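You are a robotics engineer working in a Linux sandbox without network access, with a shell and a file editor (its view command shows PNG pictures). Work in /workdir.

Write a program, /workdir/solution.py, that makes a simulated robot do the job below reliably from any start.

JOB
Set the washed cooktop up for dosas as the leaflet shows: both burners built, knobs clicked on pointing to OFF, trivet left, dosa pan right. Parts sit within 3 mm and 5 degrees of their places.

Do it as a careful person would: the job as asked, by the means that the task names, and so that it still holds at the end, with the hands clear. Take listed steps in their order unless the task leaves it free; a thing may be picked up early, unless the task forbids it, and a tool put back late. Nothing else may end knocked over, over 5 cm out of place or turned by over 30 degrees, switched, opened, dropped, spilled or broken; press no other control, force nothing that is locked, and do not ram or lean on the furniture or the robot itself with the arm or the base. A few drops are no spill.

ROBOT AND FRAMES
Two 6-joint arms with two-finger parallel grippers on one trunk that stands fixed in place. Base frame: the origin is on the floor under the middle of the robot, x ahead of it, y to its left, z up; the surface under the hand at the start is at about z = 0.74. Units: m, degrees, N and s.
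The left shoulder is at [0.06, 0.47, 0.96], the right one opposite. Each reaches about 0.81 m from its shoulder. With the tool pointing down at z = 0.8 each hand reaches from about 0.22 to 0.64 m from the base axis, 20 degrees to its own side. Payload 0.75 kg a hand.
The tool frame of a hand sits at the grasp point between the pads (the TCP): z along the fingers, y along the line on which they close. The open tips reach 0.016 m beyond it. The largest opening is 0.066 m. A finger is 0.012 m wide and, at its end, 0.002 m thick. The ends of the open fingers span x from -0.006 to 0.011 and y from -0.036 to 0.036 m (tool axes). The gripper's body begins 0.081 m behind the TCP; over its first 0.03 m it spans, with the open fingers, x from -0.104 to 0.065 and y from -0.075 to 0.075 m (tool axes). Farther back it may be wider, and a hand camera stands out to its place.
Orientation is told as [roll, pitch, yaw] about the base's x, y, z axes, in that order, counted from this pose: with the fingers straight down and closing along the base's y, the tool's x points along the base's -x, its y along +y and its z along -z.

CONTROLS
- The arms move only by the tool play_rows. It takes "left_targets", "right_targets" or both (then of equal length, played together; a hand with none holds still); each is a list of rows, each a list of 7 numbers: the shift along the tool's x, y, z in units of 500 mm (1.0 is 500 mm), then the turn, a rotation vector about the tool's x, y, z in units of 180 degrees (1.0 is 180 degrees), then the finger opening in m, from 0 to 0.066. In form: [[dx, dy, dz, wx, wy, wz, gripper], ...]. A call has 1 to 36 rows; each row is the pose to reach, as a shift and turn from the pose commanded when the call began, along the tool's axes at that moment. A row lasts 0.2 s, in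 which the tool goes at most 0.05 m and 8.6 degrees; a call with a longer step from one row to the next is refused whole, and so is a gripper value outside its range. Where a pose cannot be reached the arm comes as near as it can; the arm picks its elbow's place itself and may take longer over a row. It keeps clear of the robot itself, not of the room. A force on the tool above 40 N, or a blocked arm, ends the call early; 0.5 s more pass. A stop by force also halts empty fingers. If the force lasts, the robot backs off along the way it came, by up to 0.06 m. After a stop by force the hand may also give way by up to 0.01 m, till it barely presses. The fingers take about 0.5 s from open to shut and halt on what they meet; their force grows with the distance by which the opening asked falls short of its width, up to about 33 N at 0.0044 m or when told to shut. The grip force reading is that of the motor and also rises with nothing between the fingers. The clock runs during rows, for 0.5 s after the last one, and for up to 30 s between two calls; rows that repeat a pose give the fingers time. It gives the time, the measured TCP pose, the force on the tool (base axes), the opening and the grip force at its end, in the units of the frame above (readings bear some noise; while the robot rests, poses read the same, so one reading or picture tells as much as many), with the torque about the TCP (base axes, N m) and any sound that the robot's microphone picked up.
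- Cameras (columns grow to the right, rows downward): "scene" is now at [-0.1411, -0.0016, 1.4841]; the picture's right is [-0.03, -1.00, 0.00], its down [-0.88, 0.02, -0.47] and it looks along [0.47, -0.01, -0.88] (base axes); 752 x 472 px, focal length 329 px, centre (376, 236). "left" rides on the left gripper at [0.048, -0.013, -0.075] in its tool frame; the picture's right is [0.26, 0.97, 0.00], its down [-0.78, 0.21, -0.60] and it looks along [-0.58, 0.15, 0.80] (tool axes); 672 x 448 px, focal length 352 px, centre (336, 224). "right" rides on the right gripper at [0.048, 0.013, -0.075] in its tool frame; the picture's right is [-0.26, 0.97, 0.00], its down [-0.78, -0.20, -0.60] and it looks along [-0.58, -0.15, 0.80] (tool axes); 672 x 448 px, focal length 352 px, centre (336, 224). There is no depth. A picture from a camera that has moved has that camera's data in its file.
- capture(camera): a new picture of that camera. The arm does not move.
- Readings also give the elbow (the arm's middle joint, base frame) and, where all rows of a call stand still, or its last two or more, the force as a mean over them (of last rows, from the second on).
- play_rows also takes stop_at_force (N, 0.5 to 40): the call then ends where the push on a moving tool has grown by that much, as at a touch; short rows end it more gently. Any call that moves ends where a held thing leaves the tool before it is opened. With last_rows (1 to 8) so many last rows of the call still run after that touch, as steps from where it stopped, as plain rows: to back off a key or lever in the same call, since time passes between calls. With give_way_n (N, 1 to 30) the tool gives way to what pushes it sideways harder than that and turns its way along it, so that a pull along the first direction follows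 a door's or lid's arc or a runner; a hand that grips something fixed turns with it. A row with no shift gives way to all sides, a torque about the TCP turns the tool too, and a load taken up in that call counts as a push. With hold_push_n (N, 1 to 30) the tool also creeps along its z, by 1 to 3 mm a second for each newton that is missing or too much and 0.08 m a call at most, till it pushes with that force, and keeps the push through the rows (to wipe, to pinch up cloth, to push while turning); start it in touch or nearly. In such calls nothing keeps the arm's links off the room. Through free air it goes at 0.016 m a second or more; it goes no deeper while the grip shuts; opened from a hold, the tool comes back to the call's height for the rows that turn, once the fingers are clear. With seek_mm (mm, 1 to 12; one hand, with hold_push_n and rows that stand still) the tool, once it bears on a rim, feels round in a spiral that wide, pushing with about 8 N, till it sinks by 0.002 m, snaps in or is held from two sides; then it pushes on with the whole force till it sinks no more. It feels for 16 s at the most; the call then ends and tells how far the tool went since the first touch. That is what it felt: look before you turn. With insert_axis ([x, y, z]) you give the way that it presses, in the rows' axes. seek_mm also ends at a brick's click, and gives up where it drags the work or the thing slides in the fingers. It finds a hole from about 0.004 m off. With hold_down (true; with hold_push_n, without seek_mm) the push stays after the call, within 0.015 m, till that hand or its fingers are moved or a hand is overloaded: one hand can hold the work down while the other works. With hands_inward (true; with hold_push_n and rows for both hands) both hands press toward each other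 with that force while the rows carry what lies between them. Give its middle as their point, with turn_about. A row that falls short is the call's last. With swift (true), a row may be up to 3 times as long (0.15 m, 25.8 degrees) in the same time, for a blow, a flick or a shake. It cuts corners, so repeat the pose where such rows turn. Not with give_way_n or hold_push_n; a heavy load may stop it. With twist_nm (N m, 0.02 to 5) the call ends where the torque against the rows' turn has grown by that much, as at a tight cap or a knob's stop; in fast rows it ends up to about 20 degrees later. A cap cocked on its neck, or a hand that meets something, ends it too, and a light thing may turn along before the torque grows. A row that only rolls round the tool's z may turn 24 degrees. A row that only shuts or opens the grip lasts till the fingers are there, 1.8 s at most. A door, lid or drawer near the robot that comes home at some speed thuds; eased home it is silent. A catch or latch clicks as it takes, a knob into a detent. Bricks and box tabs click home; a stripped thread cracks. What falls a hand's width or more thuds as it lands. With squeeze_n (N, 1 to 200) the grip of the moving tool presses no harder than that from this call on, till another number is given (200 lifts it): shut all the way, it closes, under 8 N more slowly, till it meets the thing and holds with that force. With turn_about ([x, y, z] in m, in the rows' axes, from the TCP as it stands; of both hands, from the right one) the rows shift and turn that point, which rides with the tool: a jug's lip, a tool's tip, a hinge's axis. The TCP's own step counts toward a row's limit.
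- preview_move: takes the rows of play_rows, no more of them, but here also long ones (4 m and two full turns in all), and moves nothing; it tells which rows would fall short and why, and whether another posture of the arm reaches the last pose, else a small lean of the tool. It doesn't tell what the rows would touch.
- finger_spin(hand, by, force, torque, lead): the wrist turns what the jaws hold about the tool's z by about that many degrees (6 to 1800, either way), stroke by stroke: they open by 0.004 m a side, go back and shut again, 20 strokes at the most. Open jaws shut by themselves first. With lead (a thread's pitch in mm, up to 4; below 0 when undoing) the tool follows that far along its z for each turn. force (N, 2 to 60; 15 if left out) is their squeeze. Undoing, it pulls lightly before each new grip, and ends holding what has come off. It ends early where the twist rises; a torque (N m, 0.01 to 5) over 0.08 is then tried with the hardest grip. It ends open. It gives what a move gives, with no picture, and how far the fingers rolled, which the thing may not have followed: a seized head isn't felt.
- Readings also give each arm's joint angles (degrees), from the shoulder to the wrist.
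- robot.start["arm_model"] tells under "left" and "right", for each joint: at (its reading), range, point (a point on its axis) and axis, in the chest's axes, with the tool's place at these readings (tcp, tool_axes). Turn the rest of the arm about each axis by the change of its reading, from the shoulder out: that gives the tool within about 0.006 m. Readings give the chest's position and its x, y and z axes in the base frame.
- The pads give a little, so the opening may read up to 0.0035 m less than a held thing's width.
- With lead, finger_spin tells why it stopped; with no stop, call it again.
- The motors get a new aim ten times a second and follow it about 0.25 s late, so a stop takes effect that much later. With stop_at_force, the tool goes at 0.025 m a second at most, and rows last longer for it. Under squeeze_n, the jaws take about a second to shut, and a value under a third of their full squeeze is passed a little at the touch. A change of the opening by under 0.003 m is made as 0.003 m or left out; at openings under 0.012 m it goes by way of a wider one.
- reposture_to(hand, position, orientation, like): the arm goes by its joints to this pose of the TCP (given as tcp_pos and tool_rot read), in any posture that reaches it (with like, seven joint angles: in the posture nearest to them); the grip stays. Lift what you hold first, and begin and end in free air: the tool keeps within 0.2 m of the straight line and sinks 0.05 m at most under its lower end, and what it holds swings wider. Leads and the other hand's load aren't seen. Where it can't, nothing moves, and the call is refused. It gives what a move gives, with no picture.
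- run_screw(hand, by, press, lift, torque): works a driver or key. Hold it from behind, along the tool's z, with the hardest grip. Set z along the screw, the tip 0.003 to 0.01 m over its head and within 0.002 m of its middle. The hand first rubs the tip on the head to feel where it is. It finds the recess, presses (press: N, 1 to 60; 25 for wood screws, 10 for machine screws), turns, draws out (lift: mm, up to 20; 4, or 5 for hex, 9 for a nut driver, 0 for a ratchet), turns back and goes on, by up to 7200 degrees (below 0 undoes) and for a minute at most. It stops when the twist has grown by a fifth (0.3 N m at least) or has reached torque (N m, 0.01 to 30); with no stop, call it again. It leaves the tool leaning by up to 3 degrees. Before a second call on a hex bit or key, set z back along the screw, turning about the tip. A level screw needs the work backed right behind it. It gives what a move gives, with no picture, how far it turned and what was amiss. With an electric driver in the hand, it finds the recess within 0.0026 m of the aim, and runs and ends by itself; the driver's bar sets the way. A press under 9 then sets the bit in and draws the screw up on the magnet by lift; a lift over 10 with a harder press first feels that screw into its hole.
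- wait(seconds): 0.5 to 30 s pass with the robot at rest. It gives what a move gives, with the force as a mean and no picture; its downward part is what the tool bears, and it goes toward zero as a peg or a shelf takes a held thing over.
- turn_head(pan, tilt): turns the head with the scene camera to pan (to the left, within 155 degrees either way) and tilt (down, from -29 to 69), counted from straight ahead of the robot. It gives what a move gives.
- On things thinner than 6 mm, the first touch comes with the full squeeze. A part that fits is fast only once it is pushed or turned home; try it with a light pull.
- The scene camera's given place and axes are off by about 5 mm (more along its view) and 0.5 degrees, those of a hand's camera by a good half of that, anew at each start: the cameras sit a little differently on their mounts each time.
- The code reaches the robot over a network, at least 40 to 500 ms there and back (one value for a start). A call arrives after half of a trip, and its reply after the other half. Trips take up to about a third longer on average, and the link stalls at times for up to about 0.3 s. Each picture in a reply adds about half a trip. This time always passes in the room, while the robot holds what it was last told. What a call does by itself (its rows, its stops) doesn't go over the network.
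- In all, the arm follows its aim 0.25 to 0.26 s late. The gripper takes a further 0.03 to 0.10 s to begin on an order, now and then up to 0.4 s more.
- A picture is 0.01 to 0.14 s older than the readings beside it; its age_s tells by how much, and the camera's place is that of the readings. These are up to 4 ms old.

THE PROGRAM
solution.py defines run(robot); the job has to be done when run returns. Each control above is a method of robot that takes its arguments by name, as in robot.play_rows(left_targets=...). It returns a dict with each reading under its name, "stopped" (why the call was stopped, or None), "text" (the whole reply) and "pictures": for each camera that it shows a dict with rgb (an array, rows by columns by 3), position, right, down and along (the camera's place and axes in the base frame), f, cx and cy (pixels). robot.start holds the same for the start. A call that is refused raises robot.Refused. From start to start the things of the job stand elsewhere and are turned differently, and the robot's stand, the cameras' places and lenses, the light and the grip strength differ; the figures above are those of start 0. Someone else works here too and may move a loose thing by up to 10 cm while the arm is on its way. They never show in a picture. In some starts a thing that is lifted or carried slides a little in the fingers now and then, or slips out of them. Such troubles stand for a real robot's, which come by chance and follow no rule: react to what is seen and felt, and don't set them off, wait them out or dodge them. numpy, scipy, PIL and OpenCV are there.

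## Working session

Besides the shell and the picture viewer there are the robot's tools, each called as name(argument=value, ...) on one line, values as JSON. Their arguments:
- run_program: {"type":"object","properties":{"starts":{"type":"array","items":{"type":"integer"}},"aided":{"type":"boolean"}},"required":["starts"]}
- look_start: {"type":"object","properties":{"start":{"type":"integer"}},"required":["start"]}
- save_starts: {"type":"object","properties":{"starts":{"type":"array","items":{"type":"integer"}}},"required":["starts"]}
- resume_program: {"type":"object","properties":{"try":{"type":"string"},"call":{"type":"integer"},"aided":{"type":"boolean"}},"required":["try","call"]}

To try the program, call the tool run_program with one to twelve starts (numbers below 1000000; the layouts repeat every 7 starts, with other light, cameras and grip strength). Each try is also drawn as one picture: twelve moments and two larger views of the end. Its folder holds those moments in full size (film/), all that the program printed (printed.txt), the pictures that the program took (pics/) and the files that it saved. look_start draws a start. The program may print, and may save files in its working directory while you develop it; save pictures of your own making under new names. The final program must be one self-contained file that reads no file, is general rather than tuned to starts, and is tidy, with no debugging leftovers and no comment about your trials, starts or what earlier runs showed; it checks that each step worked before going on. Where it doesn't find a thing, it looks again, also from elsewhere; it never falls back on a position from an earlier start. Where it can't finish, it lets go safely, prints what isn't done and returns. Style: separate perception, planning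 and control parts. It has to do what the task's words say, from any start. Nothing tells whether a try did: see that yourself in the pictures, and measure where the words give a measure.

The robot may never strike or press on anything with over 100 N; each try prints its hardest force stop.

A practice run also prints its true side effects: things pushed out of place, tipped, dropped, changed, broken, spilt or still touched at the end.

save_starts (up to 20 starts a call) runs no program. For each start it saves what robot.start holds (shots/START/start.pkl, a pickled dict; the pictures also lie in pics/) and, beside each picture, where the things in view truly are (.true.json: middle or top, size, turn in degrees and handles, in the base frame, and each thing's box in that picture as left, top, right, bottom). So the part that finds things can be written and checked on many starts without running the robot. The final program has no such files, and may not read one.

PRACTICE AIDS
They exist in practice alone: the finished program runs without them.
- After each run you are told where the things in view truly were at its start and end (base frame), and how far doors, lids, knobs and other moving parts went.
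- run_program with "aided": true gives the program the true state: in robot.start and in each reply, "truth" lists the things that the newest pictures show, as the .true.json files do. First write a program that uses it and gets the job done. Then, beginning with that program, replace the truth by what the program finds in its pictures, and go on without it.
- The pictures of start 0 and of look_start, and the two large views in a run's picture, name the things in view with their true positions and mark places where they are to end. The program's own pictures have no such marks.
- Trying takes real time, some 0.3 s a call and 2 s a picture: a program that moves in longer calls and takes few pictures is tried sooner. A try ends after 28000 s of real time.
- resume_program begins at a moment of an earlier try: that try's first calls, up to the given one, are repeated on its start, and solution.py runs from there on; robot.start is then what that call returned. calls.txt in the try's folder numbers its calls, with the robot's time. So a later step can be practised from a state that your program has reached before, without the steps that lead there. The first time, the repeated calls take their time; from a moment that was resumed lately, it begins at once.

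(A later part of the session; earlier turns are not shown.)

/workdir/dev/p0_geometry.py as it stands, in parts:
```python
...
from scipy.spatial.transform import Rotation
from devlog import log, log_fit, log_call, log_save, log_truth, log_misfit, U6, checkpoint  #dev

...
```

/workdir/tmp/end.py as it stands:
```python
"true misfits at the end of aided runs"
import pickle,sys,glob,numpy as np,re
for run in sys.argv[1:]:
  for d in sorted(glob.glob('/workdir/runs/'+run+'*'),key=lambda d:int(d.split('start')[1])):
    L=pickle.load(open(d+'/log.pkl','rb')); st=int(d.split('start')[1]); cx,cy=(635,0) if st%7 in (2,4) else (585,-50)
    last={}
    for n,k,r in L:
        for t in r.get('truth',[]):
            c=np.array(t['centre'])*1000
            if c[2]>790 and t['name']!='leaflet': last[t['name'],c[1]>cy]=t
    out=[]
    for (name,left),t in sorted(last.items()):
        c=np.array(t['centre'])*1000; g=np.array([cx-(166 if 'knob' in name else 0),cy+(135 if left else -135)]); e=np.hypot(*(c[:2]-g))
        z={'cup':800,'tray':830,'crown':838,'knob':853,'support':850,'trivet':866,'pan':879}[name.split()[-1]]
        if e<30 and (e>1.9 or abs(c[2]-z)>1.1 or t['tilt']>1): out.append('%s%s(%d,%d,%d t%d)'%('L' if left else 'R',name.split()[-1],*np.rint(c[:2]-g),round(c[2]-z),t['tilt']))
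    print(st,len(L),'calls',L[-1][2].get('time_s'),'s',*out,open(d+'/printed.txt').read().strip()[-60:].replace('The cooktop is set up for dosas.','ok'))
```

run_program(starts=[69,70,71,72,73,74,75,76,77,78,79,80], aided=true)

```text
start 69: the program ran to its end; ended at 578 s after 226 calls; force stops 0; side effects: none; picture: runs/088_start69/film.png
truly, at the start (base frame, m): burner cup middle [0.317, 0.074, 0.776], turned -100.0 degrees; washed drip tray middle [0.285, 0.223, 0.747], turned -89.0 degrees; brass burner crown middle [0.335, -0.155, 0.748], turned -97.0 degrees; washed pan support middle [0.674, 0.35, 0.755], turned -76.0 degrees; burner cup middle [0.337, -0.024, 0.776], turned -91.0 degrees; washed drip tray middle [0.31, -0.475, 0.747], turned -91.0 degrees; brass burner crown middle [0.25, -0.068, 0.748], turned -85.0 degrees; washed pan support middle [0.378, 0.457, 0.755], turned -51.0 degrees; washed trivet middle [0.244, -0.286, 0.745], turned -89.0 degrees; washed dosa pan middle [0.652, -0.515, 0.753], turned 23.0 degrees; cooktop knob middle [0.232, 0.055, 0.756], turned -71.0 degrees; cooktop knob middle [0.241, -0.171, 0.756], turned -179.0 degrees
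truly, at the end (base frame, m): burner cup middle [0.585, 0.085, 0.8], turned -140.0 degrees; washed drip tray middle [0.585, 0.084, 0.83], turned -69.0 degrees; brass burner crown middle [0.586, -0.185, 0.838], turned -96.0 degrees; washed pan support middle [0.674, 0.35, 0.755], turned -76.0 degrees; burner cup middle [0.585, -0.185, 0.8], turned -41.0 degrees; washed drip tray middle [0.586, -0.186, 0.83], turned 77.0 degrees; brass burner crown middle [0.585, 0.085, 0.838], turned 5.0 degrees; washed pan support middle [0.378, 0.457, 0.755], turned -51.0 degrees; washed trivet middle [0.244, -0.286, 0.745], turned -89.0 degrees; washed dosa pan middle [0.652, -0.515, 0.753], turned 23.0 degrees; cooktop knob middle [0.419, 0.085, 0.853], turned -90.0 degrees; cooktop knob middle [0.305, -0.188, 0.756], turned -177.0 degrees
Stopped: name 'why' is not defined
Not in place: right knob, right pan support, left pan support, left trivet, right dosa pan

start 70: the program ran to its end; ended at 728 s after 248 calls; force stops 0; side effects: none; picture: runs/088_start70/film.png
truly, at the start (base frame, m): burner cup middle [0.351, 0.064, 0.777], turned -77.0 degrees; washed drip tray middle [0.29, 0.222, 0.747], turned -92.0 degrees; brass burner crown middle [0.352, -0.121, 0.748], turned -120.0 degrees; washed pan support middle [0.586, 0.337, 0.755], turned -59.0 degrees; burner cup middle [0.34, -0.023, 0.776], turned -108.0 degrees; washed drip tray middle [0.32, -0.55, 0.747], turned -99.0 degrees; brass burner crown middle [0.257, -0.075, 0.748], turned -92.0 degrees; washed pan support middle [0.412, 0.473, 0.755], turned -39.0 degrees; washed trivet middle [0.291, -0.299, 0.745], turned -61.0 degrees; washed dosa pan middle [0.672, -0.513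, 0.753], turned 2.0 degrees; cooktop knob middle [0.249, 0.061, 0.756], turned -30.0 degrees; cooktop knob middle [0.232, -0.158, 0.756], turned -165.0 degrees
truly, at the end (base frame, m): burner cup middle [0.585, 0.085, 0.8], turned -128.0 degrees; washed drip tray middle [0.585, 0.084, 0.83], turned 47.0 degrees; brass burner crown middle [0.586, -0.185, 0.838], turned -111.0 degrees; washed pan support middle [0.586, 0.337, 0.755], turned -59.0 degrees; burner cup middle [0.585, -0.185, 0.8], turned -58.0 degrees; washed drip tray middle [0.585, -0.185, 0.83], turned -32.0 degrees; brass burner crown middle [0.585, 0.084, 0.838], turned -23.0 degrees; washed pan support middle [0.412, 0.473, 0.755], turned -39.0 degrees; washed trivet middle [0.291, -0.299, 0.745], turned -61.0 degrees; washed dosa pan middle [0.672, -0.513, 0.753], turned 2.0 degrees; cooktop knob middle [0.419, 0.085, 0.853], turned -89.0 degrees; cooktop knob middle [0.232, -0.158, 0.756], turned -165.0 degrees
Stopped: name 'why' is not defined
Not in place: right knob, right pan support, left pan support, left trivet, right dosa pan

start 71: the program ran to its end; ended at 121 s after 36 calls; force stops 0; side effects: none; picture: runs/088_start71/film.png
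truly, at the start (base frame, m): burner cup middle [0.344, 0.085, 0.776], turned -83.0 degrees; washed drip tray middle [0.289, 0.223, 0.747], turned -90.0 degrees; brass burner crown middle [0.353, -0.101, 0.748], turned -107.0 degrees; washed pan support middle [0.608, 0.325, 0.755], turned -50.0 degrees; burner cup middle [0.347, -0.003, 0.776], turned -85.0 degrees; washed drip tray middle [0.308, -0.495, 0.747], turned -98.0 degrees; brass burner crown middle [0.241, -0.068, 0.748], turned -107.0 degrees; washed pan support middle [0.329, 0.466, 0.755], turned -42.0 degrees; washed trivet middle [0.339, -0.311, 0.745], turned -91.0 degrees; washed dosa pan middle [0.62, -0.458, 0.753], turned -3.0 degrees; cooktop knob middle [0.235, 0.076, 0.756], turned -50.0 degrees; cooktop knob middle [0.351, -0.191, 0.756], turned -138.0 degrees
truly, at the end (base frame, m): burner cup middle [0.286, 0.081, 0.776], turned -84.0 degrees; washed drip tray middle [0.289, 0.223, 0.747], turned -90.0 degrees; brass burner crown middle [0.353, -0.101, 0.748], turned -107.0 degrees; washed pan support middle [0.608, 0.325, 0.755], turned -50.0 degrees; burner cup middle [0.347, -0.003, 0.776], turned -85.0 degrees; washed drip tray middle [0.308, -0.495, 0.747], turned -98.0 degrees; brass burner crown middle [0.241, -0.068, 0.748], turned -107.0 degrees; washed pan support middle [0.329, 0.466, 0.755], turned -42.0 degrees; washed trivet middle [0.339, -0.311, 0.745], turned -91.0 degrees; washed dosa pan middle [0.62, -0.458, 0.753], turned -3.0 degrees; cooktop knob middle [0.235, 0.076, 0.756], turned -50.0 degrees; cooktop knob middle [0.351, -0.191, 0.756], turned -138.0 degrees
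Stopped: name 'why' is not defined
Not in place: left burner cup, right burner cup, left drip tray, right drip tray, left burner crown, right burner crown, left knob, right knob, right pan support, left pan support, left trivet, right dosa pan

start 72: the program ran to its end; ended at 1133 s after 444 calls; force stops 0; side effects: none; picture: runs/088_start72/film.png
truly, at the start (base frame, m): burner cup middle [0.385, 0.119, 0.776], turned -100.0 degrees; washed drip tray middle [0.328, 0.26, 0.747], turned -88.0 degrees; brass burner crown middle [0.384, -0.092, 0.748], turned -91.0 degrees; washed pan support middle [0.646, 0.378, 0.755], turned -80.0 degrees; burner cup middle [0.39, 0.034, 0.776], turned -87.0 degrees; washed drip tray middle [0.327, -0.429, 0.747], turned -85.0 degrees; brass burner crown middle [0.261, -0.017, 0.748], turned -84.0 degrees; washed pan support middle [0.396, 0.511, 0.755], turned -36.0 degrees; washed trivet middle [0.314, -0.242, 0.745], turned -110.0 degrees; washed dosa pan middle [0.644, -0.43, 0.753], turned -12.0 degrees; cooktop knob middle [0.3, 0.107, 0.756], turned -21.0 degrees; cooktop knob middle [0.289, -0.121, 0.756], turned -160.0 degrees
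truly, at the end (base frame, m): burner cup middle [0.635, 0.134, 0.8], turned -130.0 degrees; washed drip tray middle [0.636, 0.134, 0.83], turned 58.0 degrees; washed pan support middle [0.636, -0.135, 0.85], turned -135.0 degrees; washed drip tray middle [0.635, -0.136, 0.83], turned -55.0 degrees; brass burner crown middle [0.635, 0.134, 0.838], turned 26.0 degrees; washed pan support middle [0.636, 0.134, 0.85], turned 135.0 degrees; washed trivet middle [0.635, 0.135, 0.866], turned -90.0 degrees; washed dosa pan middle [0.635, -0.134, 0.879], turned -66.0 degrees; cooktop knob middle [0.469, 0.135, 0.853], turned -90.0 degrees; cooktop knob middle [0.469, -0.135, 0.853], turned -91.0 degrees
The cooktop is set up for dosas.

start 73: the program ran to its end; ended at 855 s after 339 calls; force stops 0; side effects: none; picture: runs/088_start73/film.png
truly, at the start (base frame, m): burner cup middle [0.321, 0.06, 0.776], turned -89.0 degrees; washed drip tray middle [0.28, 0.222, 0.747], turned -91.0 degrees; brass burner crown middle [0.354, -0.118, 0.748], turned -124.0 degrees; washed pan support middle [0.704, 0.391, 0.755], turned -58.0 degrees; burner cup middle [0.351, -0.016, 0.777], turned -91.0 degrees; washed drip tray middle [0.287, -0.525, 0.747], turned -97.0 degrees; brass burner crown middle [0.229, -0.074, 0.748], turned -80.0 degrees; washed pan support middle [0.37, 0.474, 0.755], turned -35.0 degrees; washed trivet middle [0.28, -0.293, 0.745], turned -90.0 degrees; washed dosa pan middle [0.615, -0.484, 0.753], turned -17.0 degrees; cooktop knob middle [0.237, 0.041, 0.756], turned -27.0 degrees; cooktop knob middle [0.232, -0.176, 0.756], turned -172.0 degrees
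truly, at the end (base frame, m): burner cup middle [0.585, 0.085, 0.8], turned -109.0 degrees; washed drip tray middle [0.585, 0.086, 0.83], turned -60.0 degrees; brass burner crown middle [0.585, -0.185, 0.838], turned -124.0 degrees; washed pan support middle [0.584, -0.186, 0.85], turned -135.0 degrees; burner cup middle [0.585, -0.185, 0.8], turned -40.0 degrees; washed drip tray middle [0.584, -0.185, 0.83], turned 73.0 degrees; brass burner crown middle [0.586, 0.085, 0.838], turned 40.0 degrees; washed pan support middle [0.588, 0.083, 0.852], turned 135.0 degrees; washed trivet middle [0.28, -0.293, 0.745], turned -90.0 degrees; washed dosa pan middle [0.615, -0.484, 0.753], turned -17.0 degrees; cooktop knob middle [0.419, 0.085, 0.853], turned -90.0 degrees; cooktop knob middle [0.419, -0.185, 0.853], turned -90.0 degrees
Stopped: name 'why' is not defined
Not in place: left pan support, left trivet, right dosa pan

start 74: the program ran to its end; ended at 233 s after 82 calls; force stops 0; side effects: none; picture: runs/088_start74/film.png
truly, at the start (base frame, m): burner cup middle [0.372, 0.129, 0.776], turned -101.0 degrees; washed drip tray middle [0.322, 0.268, 0.747], turned -90.0 degrees; brass burner crown middle [0.375, -0.067, 0.748], turned -125.0 degrees; washed pan support middle [0.702, 0.396, 0.755], turned -62.0 degrees; burner cup middle [0.375, 0.034, 0.776], turned -85.0 degrees; washed drip tray middle [0.336, -0.459, 0.747], turned -90.0 degrees; brass burner crown middle [0.288, -0.023, 0.748], turned -95.0 degrees; washed pan support middle [0.4, 0.527, 0.755], turned -42.0 degrees; washed trivet middle [0.293, -0.246, 0.745], turned -95.0 degrees; washed dosa pan middle [0.648, -0.463, 0.753], turned 7.0 degrees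; cooktop knob middle [0.291, 0.063, 0.756], turned -36.0 degrees; cooktop knob middle [0.272, -0.107, 0.756], turned -175.0 degrees
truly, at the end (base frame, m): burner cup middle [0.635, 0.135, 0.8], turned -131.0 degrees; washed drip tray middle [0.289, 0.18, 0.747], turned -93.0 degrees; brass burner crown middle [0.375, -0.067, 0.748], turned -125.0 degrees; washed pan support middle [0.702, 0.396, 0.755], turned -62.0 degrees; burner cup middle [0.635, -0.135, 0.8], turned -55.0 degrees; washed drip tray middle [0.336, -0.459, 0.747], turned -90.0 degrees; brass burner crown middle [0.288, -0.023, 0.748], turned -95.0 degrees; washed pan support middle [0.4, 0.527, 0.755], turned -42.0 degrees; washed trivet middle [0.293, -0.246, 0.745], turned -95.0 degrees; washed dosa pan middle [0.648, -0.463, 0.753], turned 7.0 degrees; cooktop knob middle [0.291, 0.063, 0.756], turned -36.0 degrees; cooktop knob middle [0.272, -0.107, 0.756], turned -175.0 degrees
Stopped: name 'why' is not defined
Not in place: left drip tray, right drip tray, left burner crown, right burner crown, left knob, right knob, right pan support, left pan support, left trivet, right dosa pan

start 75: the program ran to its end; ended at 1192 s after 473 calls; force stops 0; side effects: none; picture: runs/088_start75/film.png
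truly, at the start (base frame, m): burner cup middle [0.348, 0.085, 0.776], turned -108.0 degrees; washed drip tray middle [0.288, 0.23, 0.747], turned -90.0 degrees; brass burner crown middle [0.341, -0.128, 0.748], turned -126.0 degrees; washed pan support middle [0.613, 0.321, 0.755], turned -93.0 degrees; burner cup middle [0.327, -0.003, 0.776], turned -108.0 degrees; washed drip tray middle [0.299, -0.509, 0.747], turned -105.0 degrees; brass burner crown middle [0.226, -0.068, 0.748], turned -88.0 degrees; washed pan support middle [0.345, 0.455, 0.755], turned -40.0 degrees; washed trivet middle [0.281, -0.291, 0.745], turned -87.0 degrees; washed dosa pan middle [0.624, -0.47, 0.753], turned -6.0 degrees; cooktop knob middle [0.219, 0.051, 0.756], turned -21.0 degrees; cooktop knob middle [0.247, -0.145, 0.756], turned 176.0 degrees
truly, at the end (base frame, m): burner cup middle [0.585, 0.085, 0.8], turned -148.0 degrees; washed drip tray middle [0.585, 0.085, 0.83], turned -63.0 degrees; washed pan support middle [0.585, -0.186, 0.85], turned -135.0 degrees; washed drip tray middle [0.584, -0.185, 0.83], turned -65.0 degrees; brass burner crown middle [0.586, 0.085, 0.838], turned 32.0 degrees; washed pan support middle [0.586, 0.085, 0.85], turned 135.0 degrees; washed trivet middle [0.586, 0.085, 0.866], turned -90.0 degrees; washed dosa pan middle [0.584, -0.183, 0.879], turned -65.0 degrees; cooktop knob middle [0.419, 0.085, 0.853], turned -90.0 degrees; cooktop knob middle [0.419, -0.185, 0.853], turned -92.0 degrees
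The cooktop is set up for dosas.

start 76: the program ran to its end; ended at 1187 s after 509 calls; force stops 0; side effects: none; picture: runs/088_start76/film.png
truly, at the start (base frame, m): burner cup middle [0.317, 0.074, 0.776], turned -100.0 degrees; washed drip tray middle [0.285, 0.223, 0.747], turned -89.0 degrees; brass burner crown middle [0.335, -0.155, 0.748], turned -97.0 degrees; washed pan support middle [0.674, 0.35, 0.755], turned -76.0 degrees; burner cup middle [0.337, -0.024, 0.776], turned -91.0 degrees; washed drip tray middle [0.31, -0.475, 0.747], turned -91.0 degrees; brass burner crown middle [0.25, -0.068, 0.748], turned -85.0 degrees; washed pan support middle [0.378, 0.457, 0.755], turned -51.0 degrees; washed trivet middle [0.244, -0.286, 0.745], turned -89.0 degrees; washed dosa pan middle [0.652, -0.515, 0.753], turned 23.0 degrees; cooktop knob middle [0.232, 0.055, 0.756], turned -71.0 degrees; cooktop knob middle [0.241, -0.171, 0.756], turned -179.0 degrees
truly, at the end (base frame, m): burner cup middle [0.585, 0.085, 0.8], turned -140.0 degrees; washed drip tray middle [0.585, 0.083, 0.83], turned -69.0 degrees; washed pan support middle [0.585, -0.186, 0.85], turned -135.0 degrees; washed drip tray middle [0.585, -0.186, 0.83], turned -61.0 degrees; brass burner crown middle [0.586, 0.085, 0.838], turned 6.0 degrees; washed pan support middle [0.585, 0.084, 0.85], turned 136.0 degrees; washed trivet middle [0.586, 0.085, 0.866], turned -90.0 degrees; washed dosa pan middle [0.585, -0.185, 0.879], turned -65.0 degrees; cooktop knob middle [0.419, 0.085, 0.853], turned -91.0 degrees; cooktop knob middle [0.419, -0.185, 0.853], turned -90.0 degrees
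The cooktop is set up for dosas.

start 77: the program ran to its end; ended at 201 s after 66 calls; force stops 0; side effects: none; picture: runs/088_start77/film.png
truly, at the start (base frame, m): burner cup middle [0.351, 0.064, 0.777], turned -77.0 degrees; washed drip tray middle [0.29, 0.222, 0.747], turned -92.0 degrees; brass burner crown middle [0.352, -0.121, 0.748], turned -120.0 degrees; washed pan support middle [0.586, 0.337, 0.755], turned -59.0 degrees; burner cup middle [0.34, -0.023, 0.776], turned -108.0 degrees; washed drip tray middle [0.32, -0.55, 0.747], turned -99.0 degrees; brass burner crown middle [0.257, -0.075, 0.748], turned -92.0 degrees; washed pan support middle [0.412, 0.473, 0.755], turned -39.0 degrees; washed trivet middle [0.291, -0.299, 0.745], turned -61.0 degrees; washed dosa pan middle [0.672, -0.513, 0.753], turned 2.0 degrees; cooktop knob middle [0.249, 0.061, 0.756], turned -30.0 degrees; cooktop knob middle [0.232, -0.158, 0.756], turned -165.0 degrees
truly, at the end (base frame, m): burner cup middle [0.585, 0.085, 0.8], turned -118.0 degrees; washed drip tray middle [0.29, 0.222, 0.747], turned -92.0 degrees; brass burner crown middle [0.352, -0.121, 0.748], turned -120.0 degrees; washed pan support middle [0.586, 0.337, 0.755], turned -59.0 degrees; burner cup middle [0.342, -0.013, 0.776], turned -100.0 degrees; washed drip tray middle [0.32, -0.55, 0.747], turned -99.0 degrees; brass burner crown middle [0.257, -0.075, 0.748], turned -92.0 degrees; washed pan support middle [0.412, 0.473, 0.755], turned -39.0 degrees; washed trivet middle [0.291, -0.299, 0.745], turned -61.0 degrees; washed dosa pan middle [0.672, -0.513, 0.753], turned 2.0 degrees; cooktop knob middle [0.249, 0.061, 0.756], turned -30.0 degrees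; cooktop knob middle [0.232, -0.158, 0.756], turned -165.0 degrees
Stopped: name 'why' is not defined
Not in place: right burner cup, left drip tray, right drip tray, left burner crown, right burner crown, left knob, right knob, right pan support, left pan support, left trivet, right dosa pan

start 78: the program ran to its end; ended at 1182 s after 472 calls; force stops 0; side effects: none; picture: runs/088_start78/film.png
truly, at the start (base frame, m): burner cup middle [0.344, 0.085, 0.776], turned -83.0 degrees; washed drip tray middle [0.289, 0.223, 0.747], turned -90.0 degrees; brass burner crown middle [0.353, -0.101, 0.748], turned -107.0 degrees; washed pan support middle [0.608, 0.325, 0.755], turned -50.0 degrees; burner cup middle [0.347, -0.003, 0.776], turned -85.0 degrees; washed drip tray middle [0.308, -0.495, 0.747], turned -98.0 degrees; brass burner crown middle [0.241, -0.068, 0.748], turned -107.0 degrees; washed pan support middle [0.329, 0.466, 0.755], turned -42.0 degrees; washed trivet middle [0.339, -0.311, 0.745], turned -91.0 degrees; washed dosa pan middle [0.62, -0.458, 0.753], turned -3.0 degrees; cooktop knob middle [0.235, 0.076, 0.756], turned -50.0 degrees; cooktop knob middle [0.351, -0.191, 0.756], turned -138.0 degrees
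truly, at the end (base frame, m): burner cup middle [0.585, 0.085, 0.8], turned -123.0 degrees; washed drip tray middle [0.586, 0.085, 0.83], turned -68.0 degrees; washed pan support middle [0.584, -0.185, 0.85], turned 45.0 degrees; washed drip tray middle [0.584, -0.186, 0.83], turned 60.0 degrees; brass burner crown middle [0.586, 0.084, 0.838], turned 11.0 degrees; washed pan support middle [0.587, 0.084, 0.85], turned 135.0 degrees; washed trivet middle [0.586, 0.085, 0.866], turned -90.0 degrees; washed dosa pan middle [0.586, -0.183, 0.879], turned -65.0 degrees; cooktop knob middle [0.419, 0.085, 0.853], turned -90.0 degrees; cooktop knob middle [0.419, -0.185, 0.853], turned -90.0 degrees
The cooktop is set up for dosas.

start 79: the program ran to its end; ended at 1321 s after 493 calls; force stops 0; side effects: none; picture: runs/088_start79/film.png
truly, at the start (base frame, m): burner cup middle [0.385, 0.119, 0.776], turned -100.0 degrees; washed drip tray middle [0.328, 0.26, 0.747], turned -88.0 degrees; brass burner crown middle [0.384, -0.092, 0.748], turned -91.0 degrees; washed pan support middle [0.646, 0.378, 0.755], turned -80.0 degrees; burner cup middle [0.39, 0.034, 0.776], turned -87.0 degrees; washed drip tray middle [0.327, -0.429, 0.747], turned -85.0 degrees; brass burner crown middle [0.261, -0.017, 0.748], turned -84.0 degrees; washed pan support middle [0.396, 0.511, 0.755], turned -36.0 degrees; washed trivet middle [0.314, -0.242, 0.745], turned -110.0 degrees; washed dosa pan middle [0.645, -0.43, 0.753], turned -12.0 degrees; cooktop knob middle [0.3, 0.107, 0.756], turned -21.0 degrees; cooktop knob middle [0.289, -0.121, 0.756], turned -160.0 degrees
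truly, at the end (base frame, m): burner cup middle [0.635, 0.135, 0.8], turned -131.0 degrees; washed drip tray middle [0.634, 0.135, 0.83], turned 60.0 degrees; washed pan support middle [0.635, -0.134, 0.85], turned -136.0 degrees; washed drip tray middle [0.635, -0.135, 0.83], turned -34.0 degrees; brass burner crown middle [0.634, 0.135, 0.838], turned 25.0 degrees; washed pan support middle [0.634, 0.134, 0.85], turned 135.0 degrees; washed trivet middle [0.635, 0.135, 0.866], turned -90.0 degrees; washed dosa pan middle [0.635, -0.136, 0.879], turned -65.0 degrees; cooktop knob middle [0.469, 0.135, 0.853], turned -89.0 degrees; cooktop knob middle [0.469, -0.135, 0.853], turned -92.0 degrees
The cooktop is set up for dosas.

start 80: the program ran to its end; ended at 491 s after 184 calls; force stops 0; side effects: none; picture: runs/088_start80/film.png
truly, at the start (base frame, m): burner cup middle [0.321, 0.06, 0.776], turned -89.0 degrees; washed drip tray middle [0.28, 0.222, 0.747], turned -91.0 degrees; brass burner crown middle [0.354, -0.118, 0.748], turned -124.0 degrees; washed pan support middle [0.704, 0.391, 0.755], turned -58.0 degrees; burner cup middle [0.351, -0.016, 0.777], turned -91.0 degrees; washed drip tray middle [0.287, -0.525, 0.747], turned -97.0 degrees; brass burner crown middle [0.229, -0.074, 0.748], turned -80.0 degrees; washed pan support middle [0.37, 0.474, 0.755], turned -35.0 degrees; washed trivet middle [0.28, -0.293, 0.745], turned -90.0 degrees; washed dosa pan middle [0.615, -0.484, 0.753], turned -17.0 degrees; cooktop knob middle [0.237, 0.041, 0.756], turned -27.0 degrees; cooktop knob middle [0.232, -0.176, 0.756], turned -172.0 degrees
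truly, at the end (base frame, m): burner cup middle [0.585, 0.084, 0.8], turned -109.0 degrees; washed drip tray middle [0.584, 0.085, 0.83], turned 42.0 degrees; brass burner crown middle [0.353, -0.119, 0.748], turned -125.0 degrees; washed pan support middle [0.704, 0.391, 0.755], turned -58.0 degrees; burner cup middle [0.585, -0.186, 0.8], turned -40.0 degrees; washed drip tray middle [0.585, -0.184, 0.83], turned 73.0 degrees; brass burner crown middle [0.585, 0.084, 0.838], turned 34.0 degrees; washed pan support middle [0.37, 0.474, 0.755], turned -35.0 degrees; washed trivet middle [0.28, -0.293, 0.745], turned -90.0 degrees; washed dosa pan middle [0.615, -0.484, 0.753], turned -17.0 degrees; cooktop knob middle [0.237, 0.041, 0.756], turned -27.0 degrees; cooktop knob middle [0.232, -0.176, 0.756], turned -172.0 degrees
Stopped: name 'why' is not defined
Not in place: right burner crown, left knob, right knob, right pan support, left pan support, left trivet, right dosa pan
```

```bash
cd /workdir; sed -i 's/U6, checkpoint  #dev/U6, checkpoint, why  #dev/' dev/p0_geometry.py; python3 tmp/end.py 088; for s in 70 73 77 80; do echo == $s; grep -v "settle\|sighting\|short" runs/088_start$s/log.txt | grep -B14 -m1 "Traceback" | cut -c1-180; grep -m1 "Setback:" runs/088_start$s/log.txt; done
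```

```text
69 226 calls 578.0 s t pan support, left pan support, left trivet, right dosa pan
70 248 calls 728.2 s t pan support, left pan support, left trivet, right dosa pan
71 36 calls 121.0 s t pan support, left pan support, left trivet, right dosa pan
72 444 calls 1132.8 s ok
73 339 calls 854.9 s Lsupport(3,-2,2 t1) 
Not in place: left pan support, left trivet, right dosa pan
74 82 calls 232.5 s t pan support, left pan support, left trivet, right dosa pan
75 473 calls 1192.2 s Rpan(-1,2,0 t0) ok
76 509 calls 1187.3 s Ltray(0,-2,0 t0) ok
77 66 calls 201.2 s t pan support, left pan support, left trivet, right dosa pan
78 472 calls 1181.5 s Rpan(1,2,0 t0) Lsupport(2,-1,0 t0) ok
79 493 calls 1321.3 s ok
80 184 calls 490.9 s t pan support, left pan support, left trivet, right dosa pan
== 70
[235 689s] press 16 [0.31 0.21 0.01] [-2.9, 4.7, 12.6] 
[236 691s]   > heard: snap
[237 692s] press 23 [ 0.61  0.9  -1.12] [1.1, 0.9, 20.6] snap
[239 694s] INHAND down true [ 3.59  0.02 17.54] est [ 4.76 -0.27 17.75]
[239 694s] TRUTH down Knob [419.  85. 853.] z [837. 869.] yaw 1 tilt 0 | est-true [10.25  0.36  1.83] dyaw -0.919 lean 0.22
[244 711s]   fit left cooktop  OK sup 0.759 len 270 sur 0.573 [ 0.22  0.29 -0.09 -0.01  0.04  0.04] sd [0.11 0.14 0.48 0.11 0.12 0.05]
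[244 711s]   fit left burner crown  OK sup 0.701 len 324 sur 1.61 [-0.54 -0.32 -0.07  0.04 -0.04  0.  ] sd [0.18 0.07 0.21 0.12 0.1  0.09]
[244 711s]   fit left knob  OK sup 0.874 len 119 sur 1.61 [-0.57 -0.36  0.8  -0.47  0.46  0.59] sd [0.14 0.09 0.43 0.29 0.35 0.59]
[244 711s] MISFIT left knob [-0.55 -0.35  0.63] lean 0.617 yaw 0.585
[244 711s] TRUTH left Knob [419.  85. 853.] z [837. 869.] yaw 1 tilt 0 | est-true [ 9.03 -0.49  2.95] dyaw -0.534 lean 0.58
[244 711s] CHECKPOINT 244
[244 711s] ===== right knob right  deliver tilt 8 8 w 12 cost 1.07 goal [-165.7 -135.     4. ] 0
[247 722s]   fit right knob  OK sup 0.558 len 117 sur 1.45 [-1.72 -0.45 -1.9   0.14  0.21  0.69] sd [0.13 0.09 0.69 0.38 0.33 1.06]
[247 722s]   fit right knob  OK sup 0.878 len 113 sur 0.962 [-0.01  0.   -0.24 -0.31 -0.39  0.41] sd [0.14 0.08 0.62 0.32 0.36 0.76]
[247 722s] Traceback (most recent call last):
p9_arm.Setback: the knob is turned another way
== 73
[330 827s] gap 54 30.9
[330 827s] aside [ 0.  0. 12.]
[332 830s]   fit left pan support held OK sup 0.756 len 276 sur 0.957 [-0.28 -1.15  0.62 -0.15 -0.13 -0.28] sd [0.03 0.16 0.11 0.05 0.05 0.08]
[332 830s] gap 54 in hand [-1.27 -0.07  1.86  0.1   0.14 -0.21] [-3.5, -0.3, -2.6]
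[332 830s] INHAND lifted true [ 5.35 71.83 10.43] est [ 7.03 72.23 10.12]
[332 830s] TRUTH lifted Support [370. 475. 796.] z [780. 811.] yaw -35 tilt 0 | est-true [-2.97 -0.24 -0.03] dyaw -0.441 lean 0.462
[335 842s]   fit left cooktop  BAD sup 0.438 len 58 sur 0.217 [-0.04 -0.07 -0.04 -0.02  0.02 -0.  ] sd [0.38 0.18 0.34 0.09 0.12 0.14]
[335 842s]   fit left burner crown  OK sup 0.67 len 488 sur 3.59 [ 1.03 -0.45 -1.28 -0.26  0.34 -0.1 ] sd [0.11 0.04 0.11 0.13 0.12 0.17]
[335 842s]   fit left pan support held BAD sup 0.29 len 270 sur 3.57 [-0.15  0.34 -1.52  4.88  0.33 -0.74] sd [0.1  0.25 0.3  0.12 0.2  0.1 ]
[335 842s]   fit left pan support held OK sup 0.81 len 270 sur 2.55 [-1.36  2.33  1.59  9.39  3.46 -0.4 ] sd [0.04 0.13 0.16 0.07 0.08 0.07]
[335 842s] WIDER pan support 0
[335 842s] INHAND wider true [ 4.48 71.5   9.94] est [ 6.64 72.67  8.8 ]
[335 842s] TRUTH wider Support [586.  84. 886.] z [847. 924.] yaw 134 tilt 10 | est-true [-5.01  3.59  0.55] dyaw 0.687 lean 9.94
[335 842s] gap 53.8 in hand [-2.62  2.26  3.46  9.49  3.59 -0.62] [8.0, -8.1, -1.9]
[335 842s] Traceback (most recent call last):
p9_arm.Setback: a pose is out of reach
== 77
[50 151s] TRUTH down Cup [585.  85. 801.] z [765. 838.] yaw -118 tilt 0 | est-true [ 9.95 -0.39  1.5 ] dyaw 0 lean 0.227
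[54 163s]   fit left cooktop  OK sup 0.675 len 300 sur 1.34 [ 0.25  0.07  0.78 -0.04 -0.06 -0.01] sd [0.19 0.1  0.32 0.13 0.12 0.07]
[54 163s]   fit left burner cup  OK sup 0.882 len 215 sur 0.689 [ 0.28 -0.06 -0.26 -0.34  0.03  0.  ] sd [0.4  0.4  0.19 0.36 0.36 0.1 ]
[54 163s] MISFIT left burner cup [ 0.18 -0.22 -0.22] lean 0.321 yaw 0
[54 163s] TRUTH left Cup [585.  85. 800.] z [764. 837.] yaw -118 tilt 0 | est-true [10.34 -0.58  1.52] dyaw 0 lean 0.298
[54 163s] CHECKPOINT 54
[54 163s] ===== right burner cup right  deliver tilt 15 15 w 57.4 cost 1.04 goal [   0.  -135.   -69.9] 10
[57 177s]   fit right burner cup  OK sup 0.823 len 199 sur 0.515 [ 0.42 -0.33  0.34  0.05 -0.1  -0.01] sd [0.38 0.36 0.26 0.32 0.33 0.21]
[59 180s]   fit right burner cup  OK sup 0.887 len 227 sur 1.8 [ 0.23 -0.61 -0.67 -0.13  0.04 -0.  ] sd [0.22 0.22 0.09 0.2  0.2  0.19]
[59 180s] TRUTH before Cup [340. -23. 776.] z [740. 813.] yaw -108 tilt 0 | est-true [9.74 0.27 1.84] dyaw 0 lean 0.142
[60 184s] at grip [-1.57 -0.75  1.32  0.26  0.09 -0.03] dz -1.69
[61 186s] gap 57 28.8
[61 186s] aside [ 0.  0. 12.]
[62 188s] STOP play_rows stopped in row 8 (right hand): the held thing left the tool; the commanded pose is now the measured one
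[63 189s] Traceback (most recent call last):
p9_arm.Setback: stopped in row 8 (right hand): the held thing left the tool; the commanded pose is now the measured one
== 80
[167 445s] TRUTH down Crown [585.  84. 839.] z [831. 848.] yaw 34 tilt 2 | est-true [-0.95  0.37  0.79] dyaw 0 lean 0.262
[171 456s]   fit left cooktop  OK sup 0.763 len 37 sur 1.43 [-0.    0.1  -0.66 -0.01  0.03  0.08] sd [0.37 0.26 0.43 0.13 0.13 0.11]
[171 456s]   fit left burner crown  OK sup 0.577 len 473 sur 0.565 [-1.32 -0.84 -0.01 -0.13  0.03 -0.  ] sd [0.05 0.05 0.21 0.46 0.46 0.13]
[171 456s] MISFIT left burner crown [ 1.38 -0.72 -0.01] lean 0.13 yaw 0
[171 456s] TRUTH left Crown [585.  84. 838.] z [830. 846.] yaw 34 tilt 0 | est-true [-0.24  0.7   0.12] dyaw 0 lean 0.118
[171 456s] CHECKPOINT 171
[171 456s] ===== right burner crown right  deliver tilt 20 20 w 56.8 cost 1.61 goal [  -0. -135.   -4.] 0
[174 468s]   fit right burner crown  OK sup 0.753 len 456 sur 1.46 [-0.24 -0.07 -1.   -0.19  0.29 -0.  ] sd [0.15 0.06 0.23 0.24 0.21 0.19]
[176 471s]   fit right burner crown  OK sup 0.748 len 513 sur 1.05 [-0.4   0.08  0.28 -0.06  0.02  0.03] sd [0.09 0.04 0.11 0.18 0.14 0.19]
[177 473s] TRUTH before Crown [ 354. -118.  748.] z [740. 756.] yaw -124 tilt 0 | est-true [-0.96  0.04 -0.67] dyaw 0 lean 0.357
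[178 476s] at grip [ 1.5   0.1  -1.49 -0.08 -0.07 -0.18] dz 0.897
[179 477s] gap 57.1 33
[179 477s] aside [-15.   0.  12.]
[180 480s] STOP play_rows stopped in row 8 (right hand): the held thing left the tool; the commanded pose is now the measured one
[181 481s] Traceback (most recent call last):
p9_arm.Setback: stopped in row 8 (right hand): the held thing left the tool; the commanded pose is now the measured one
```

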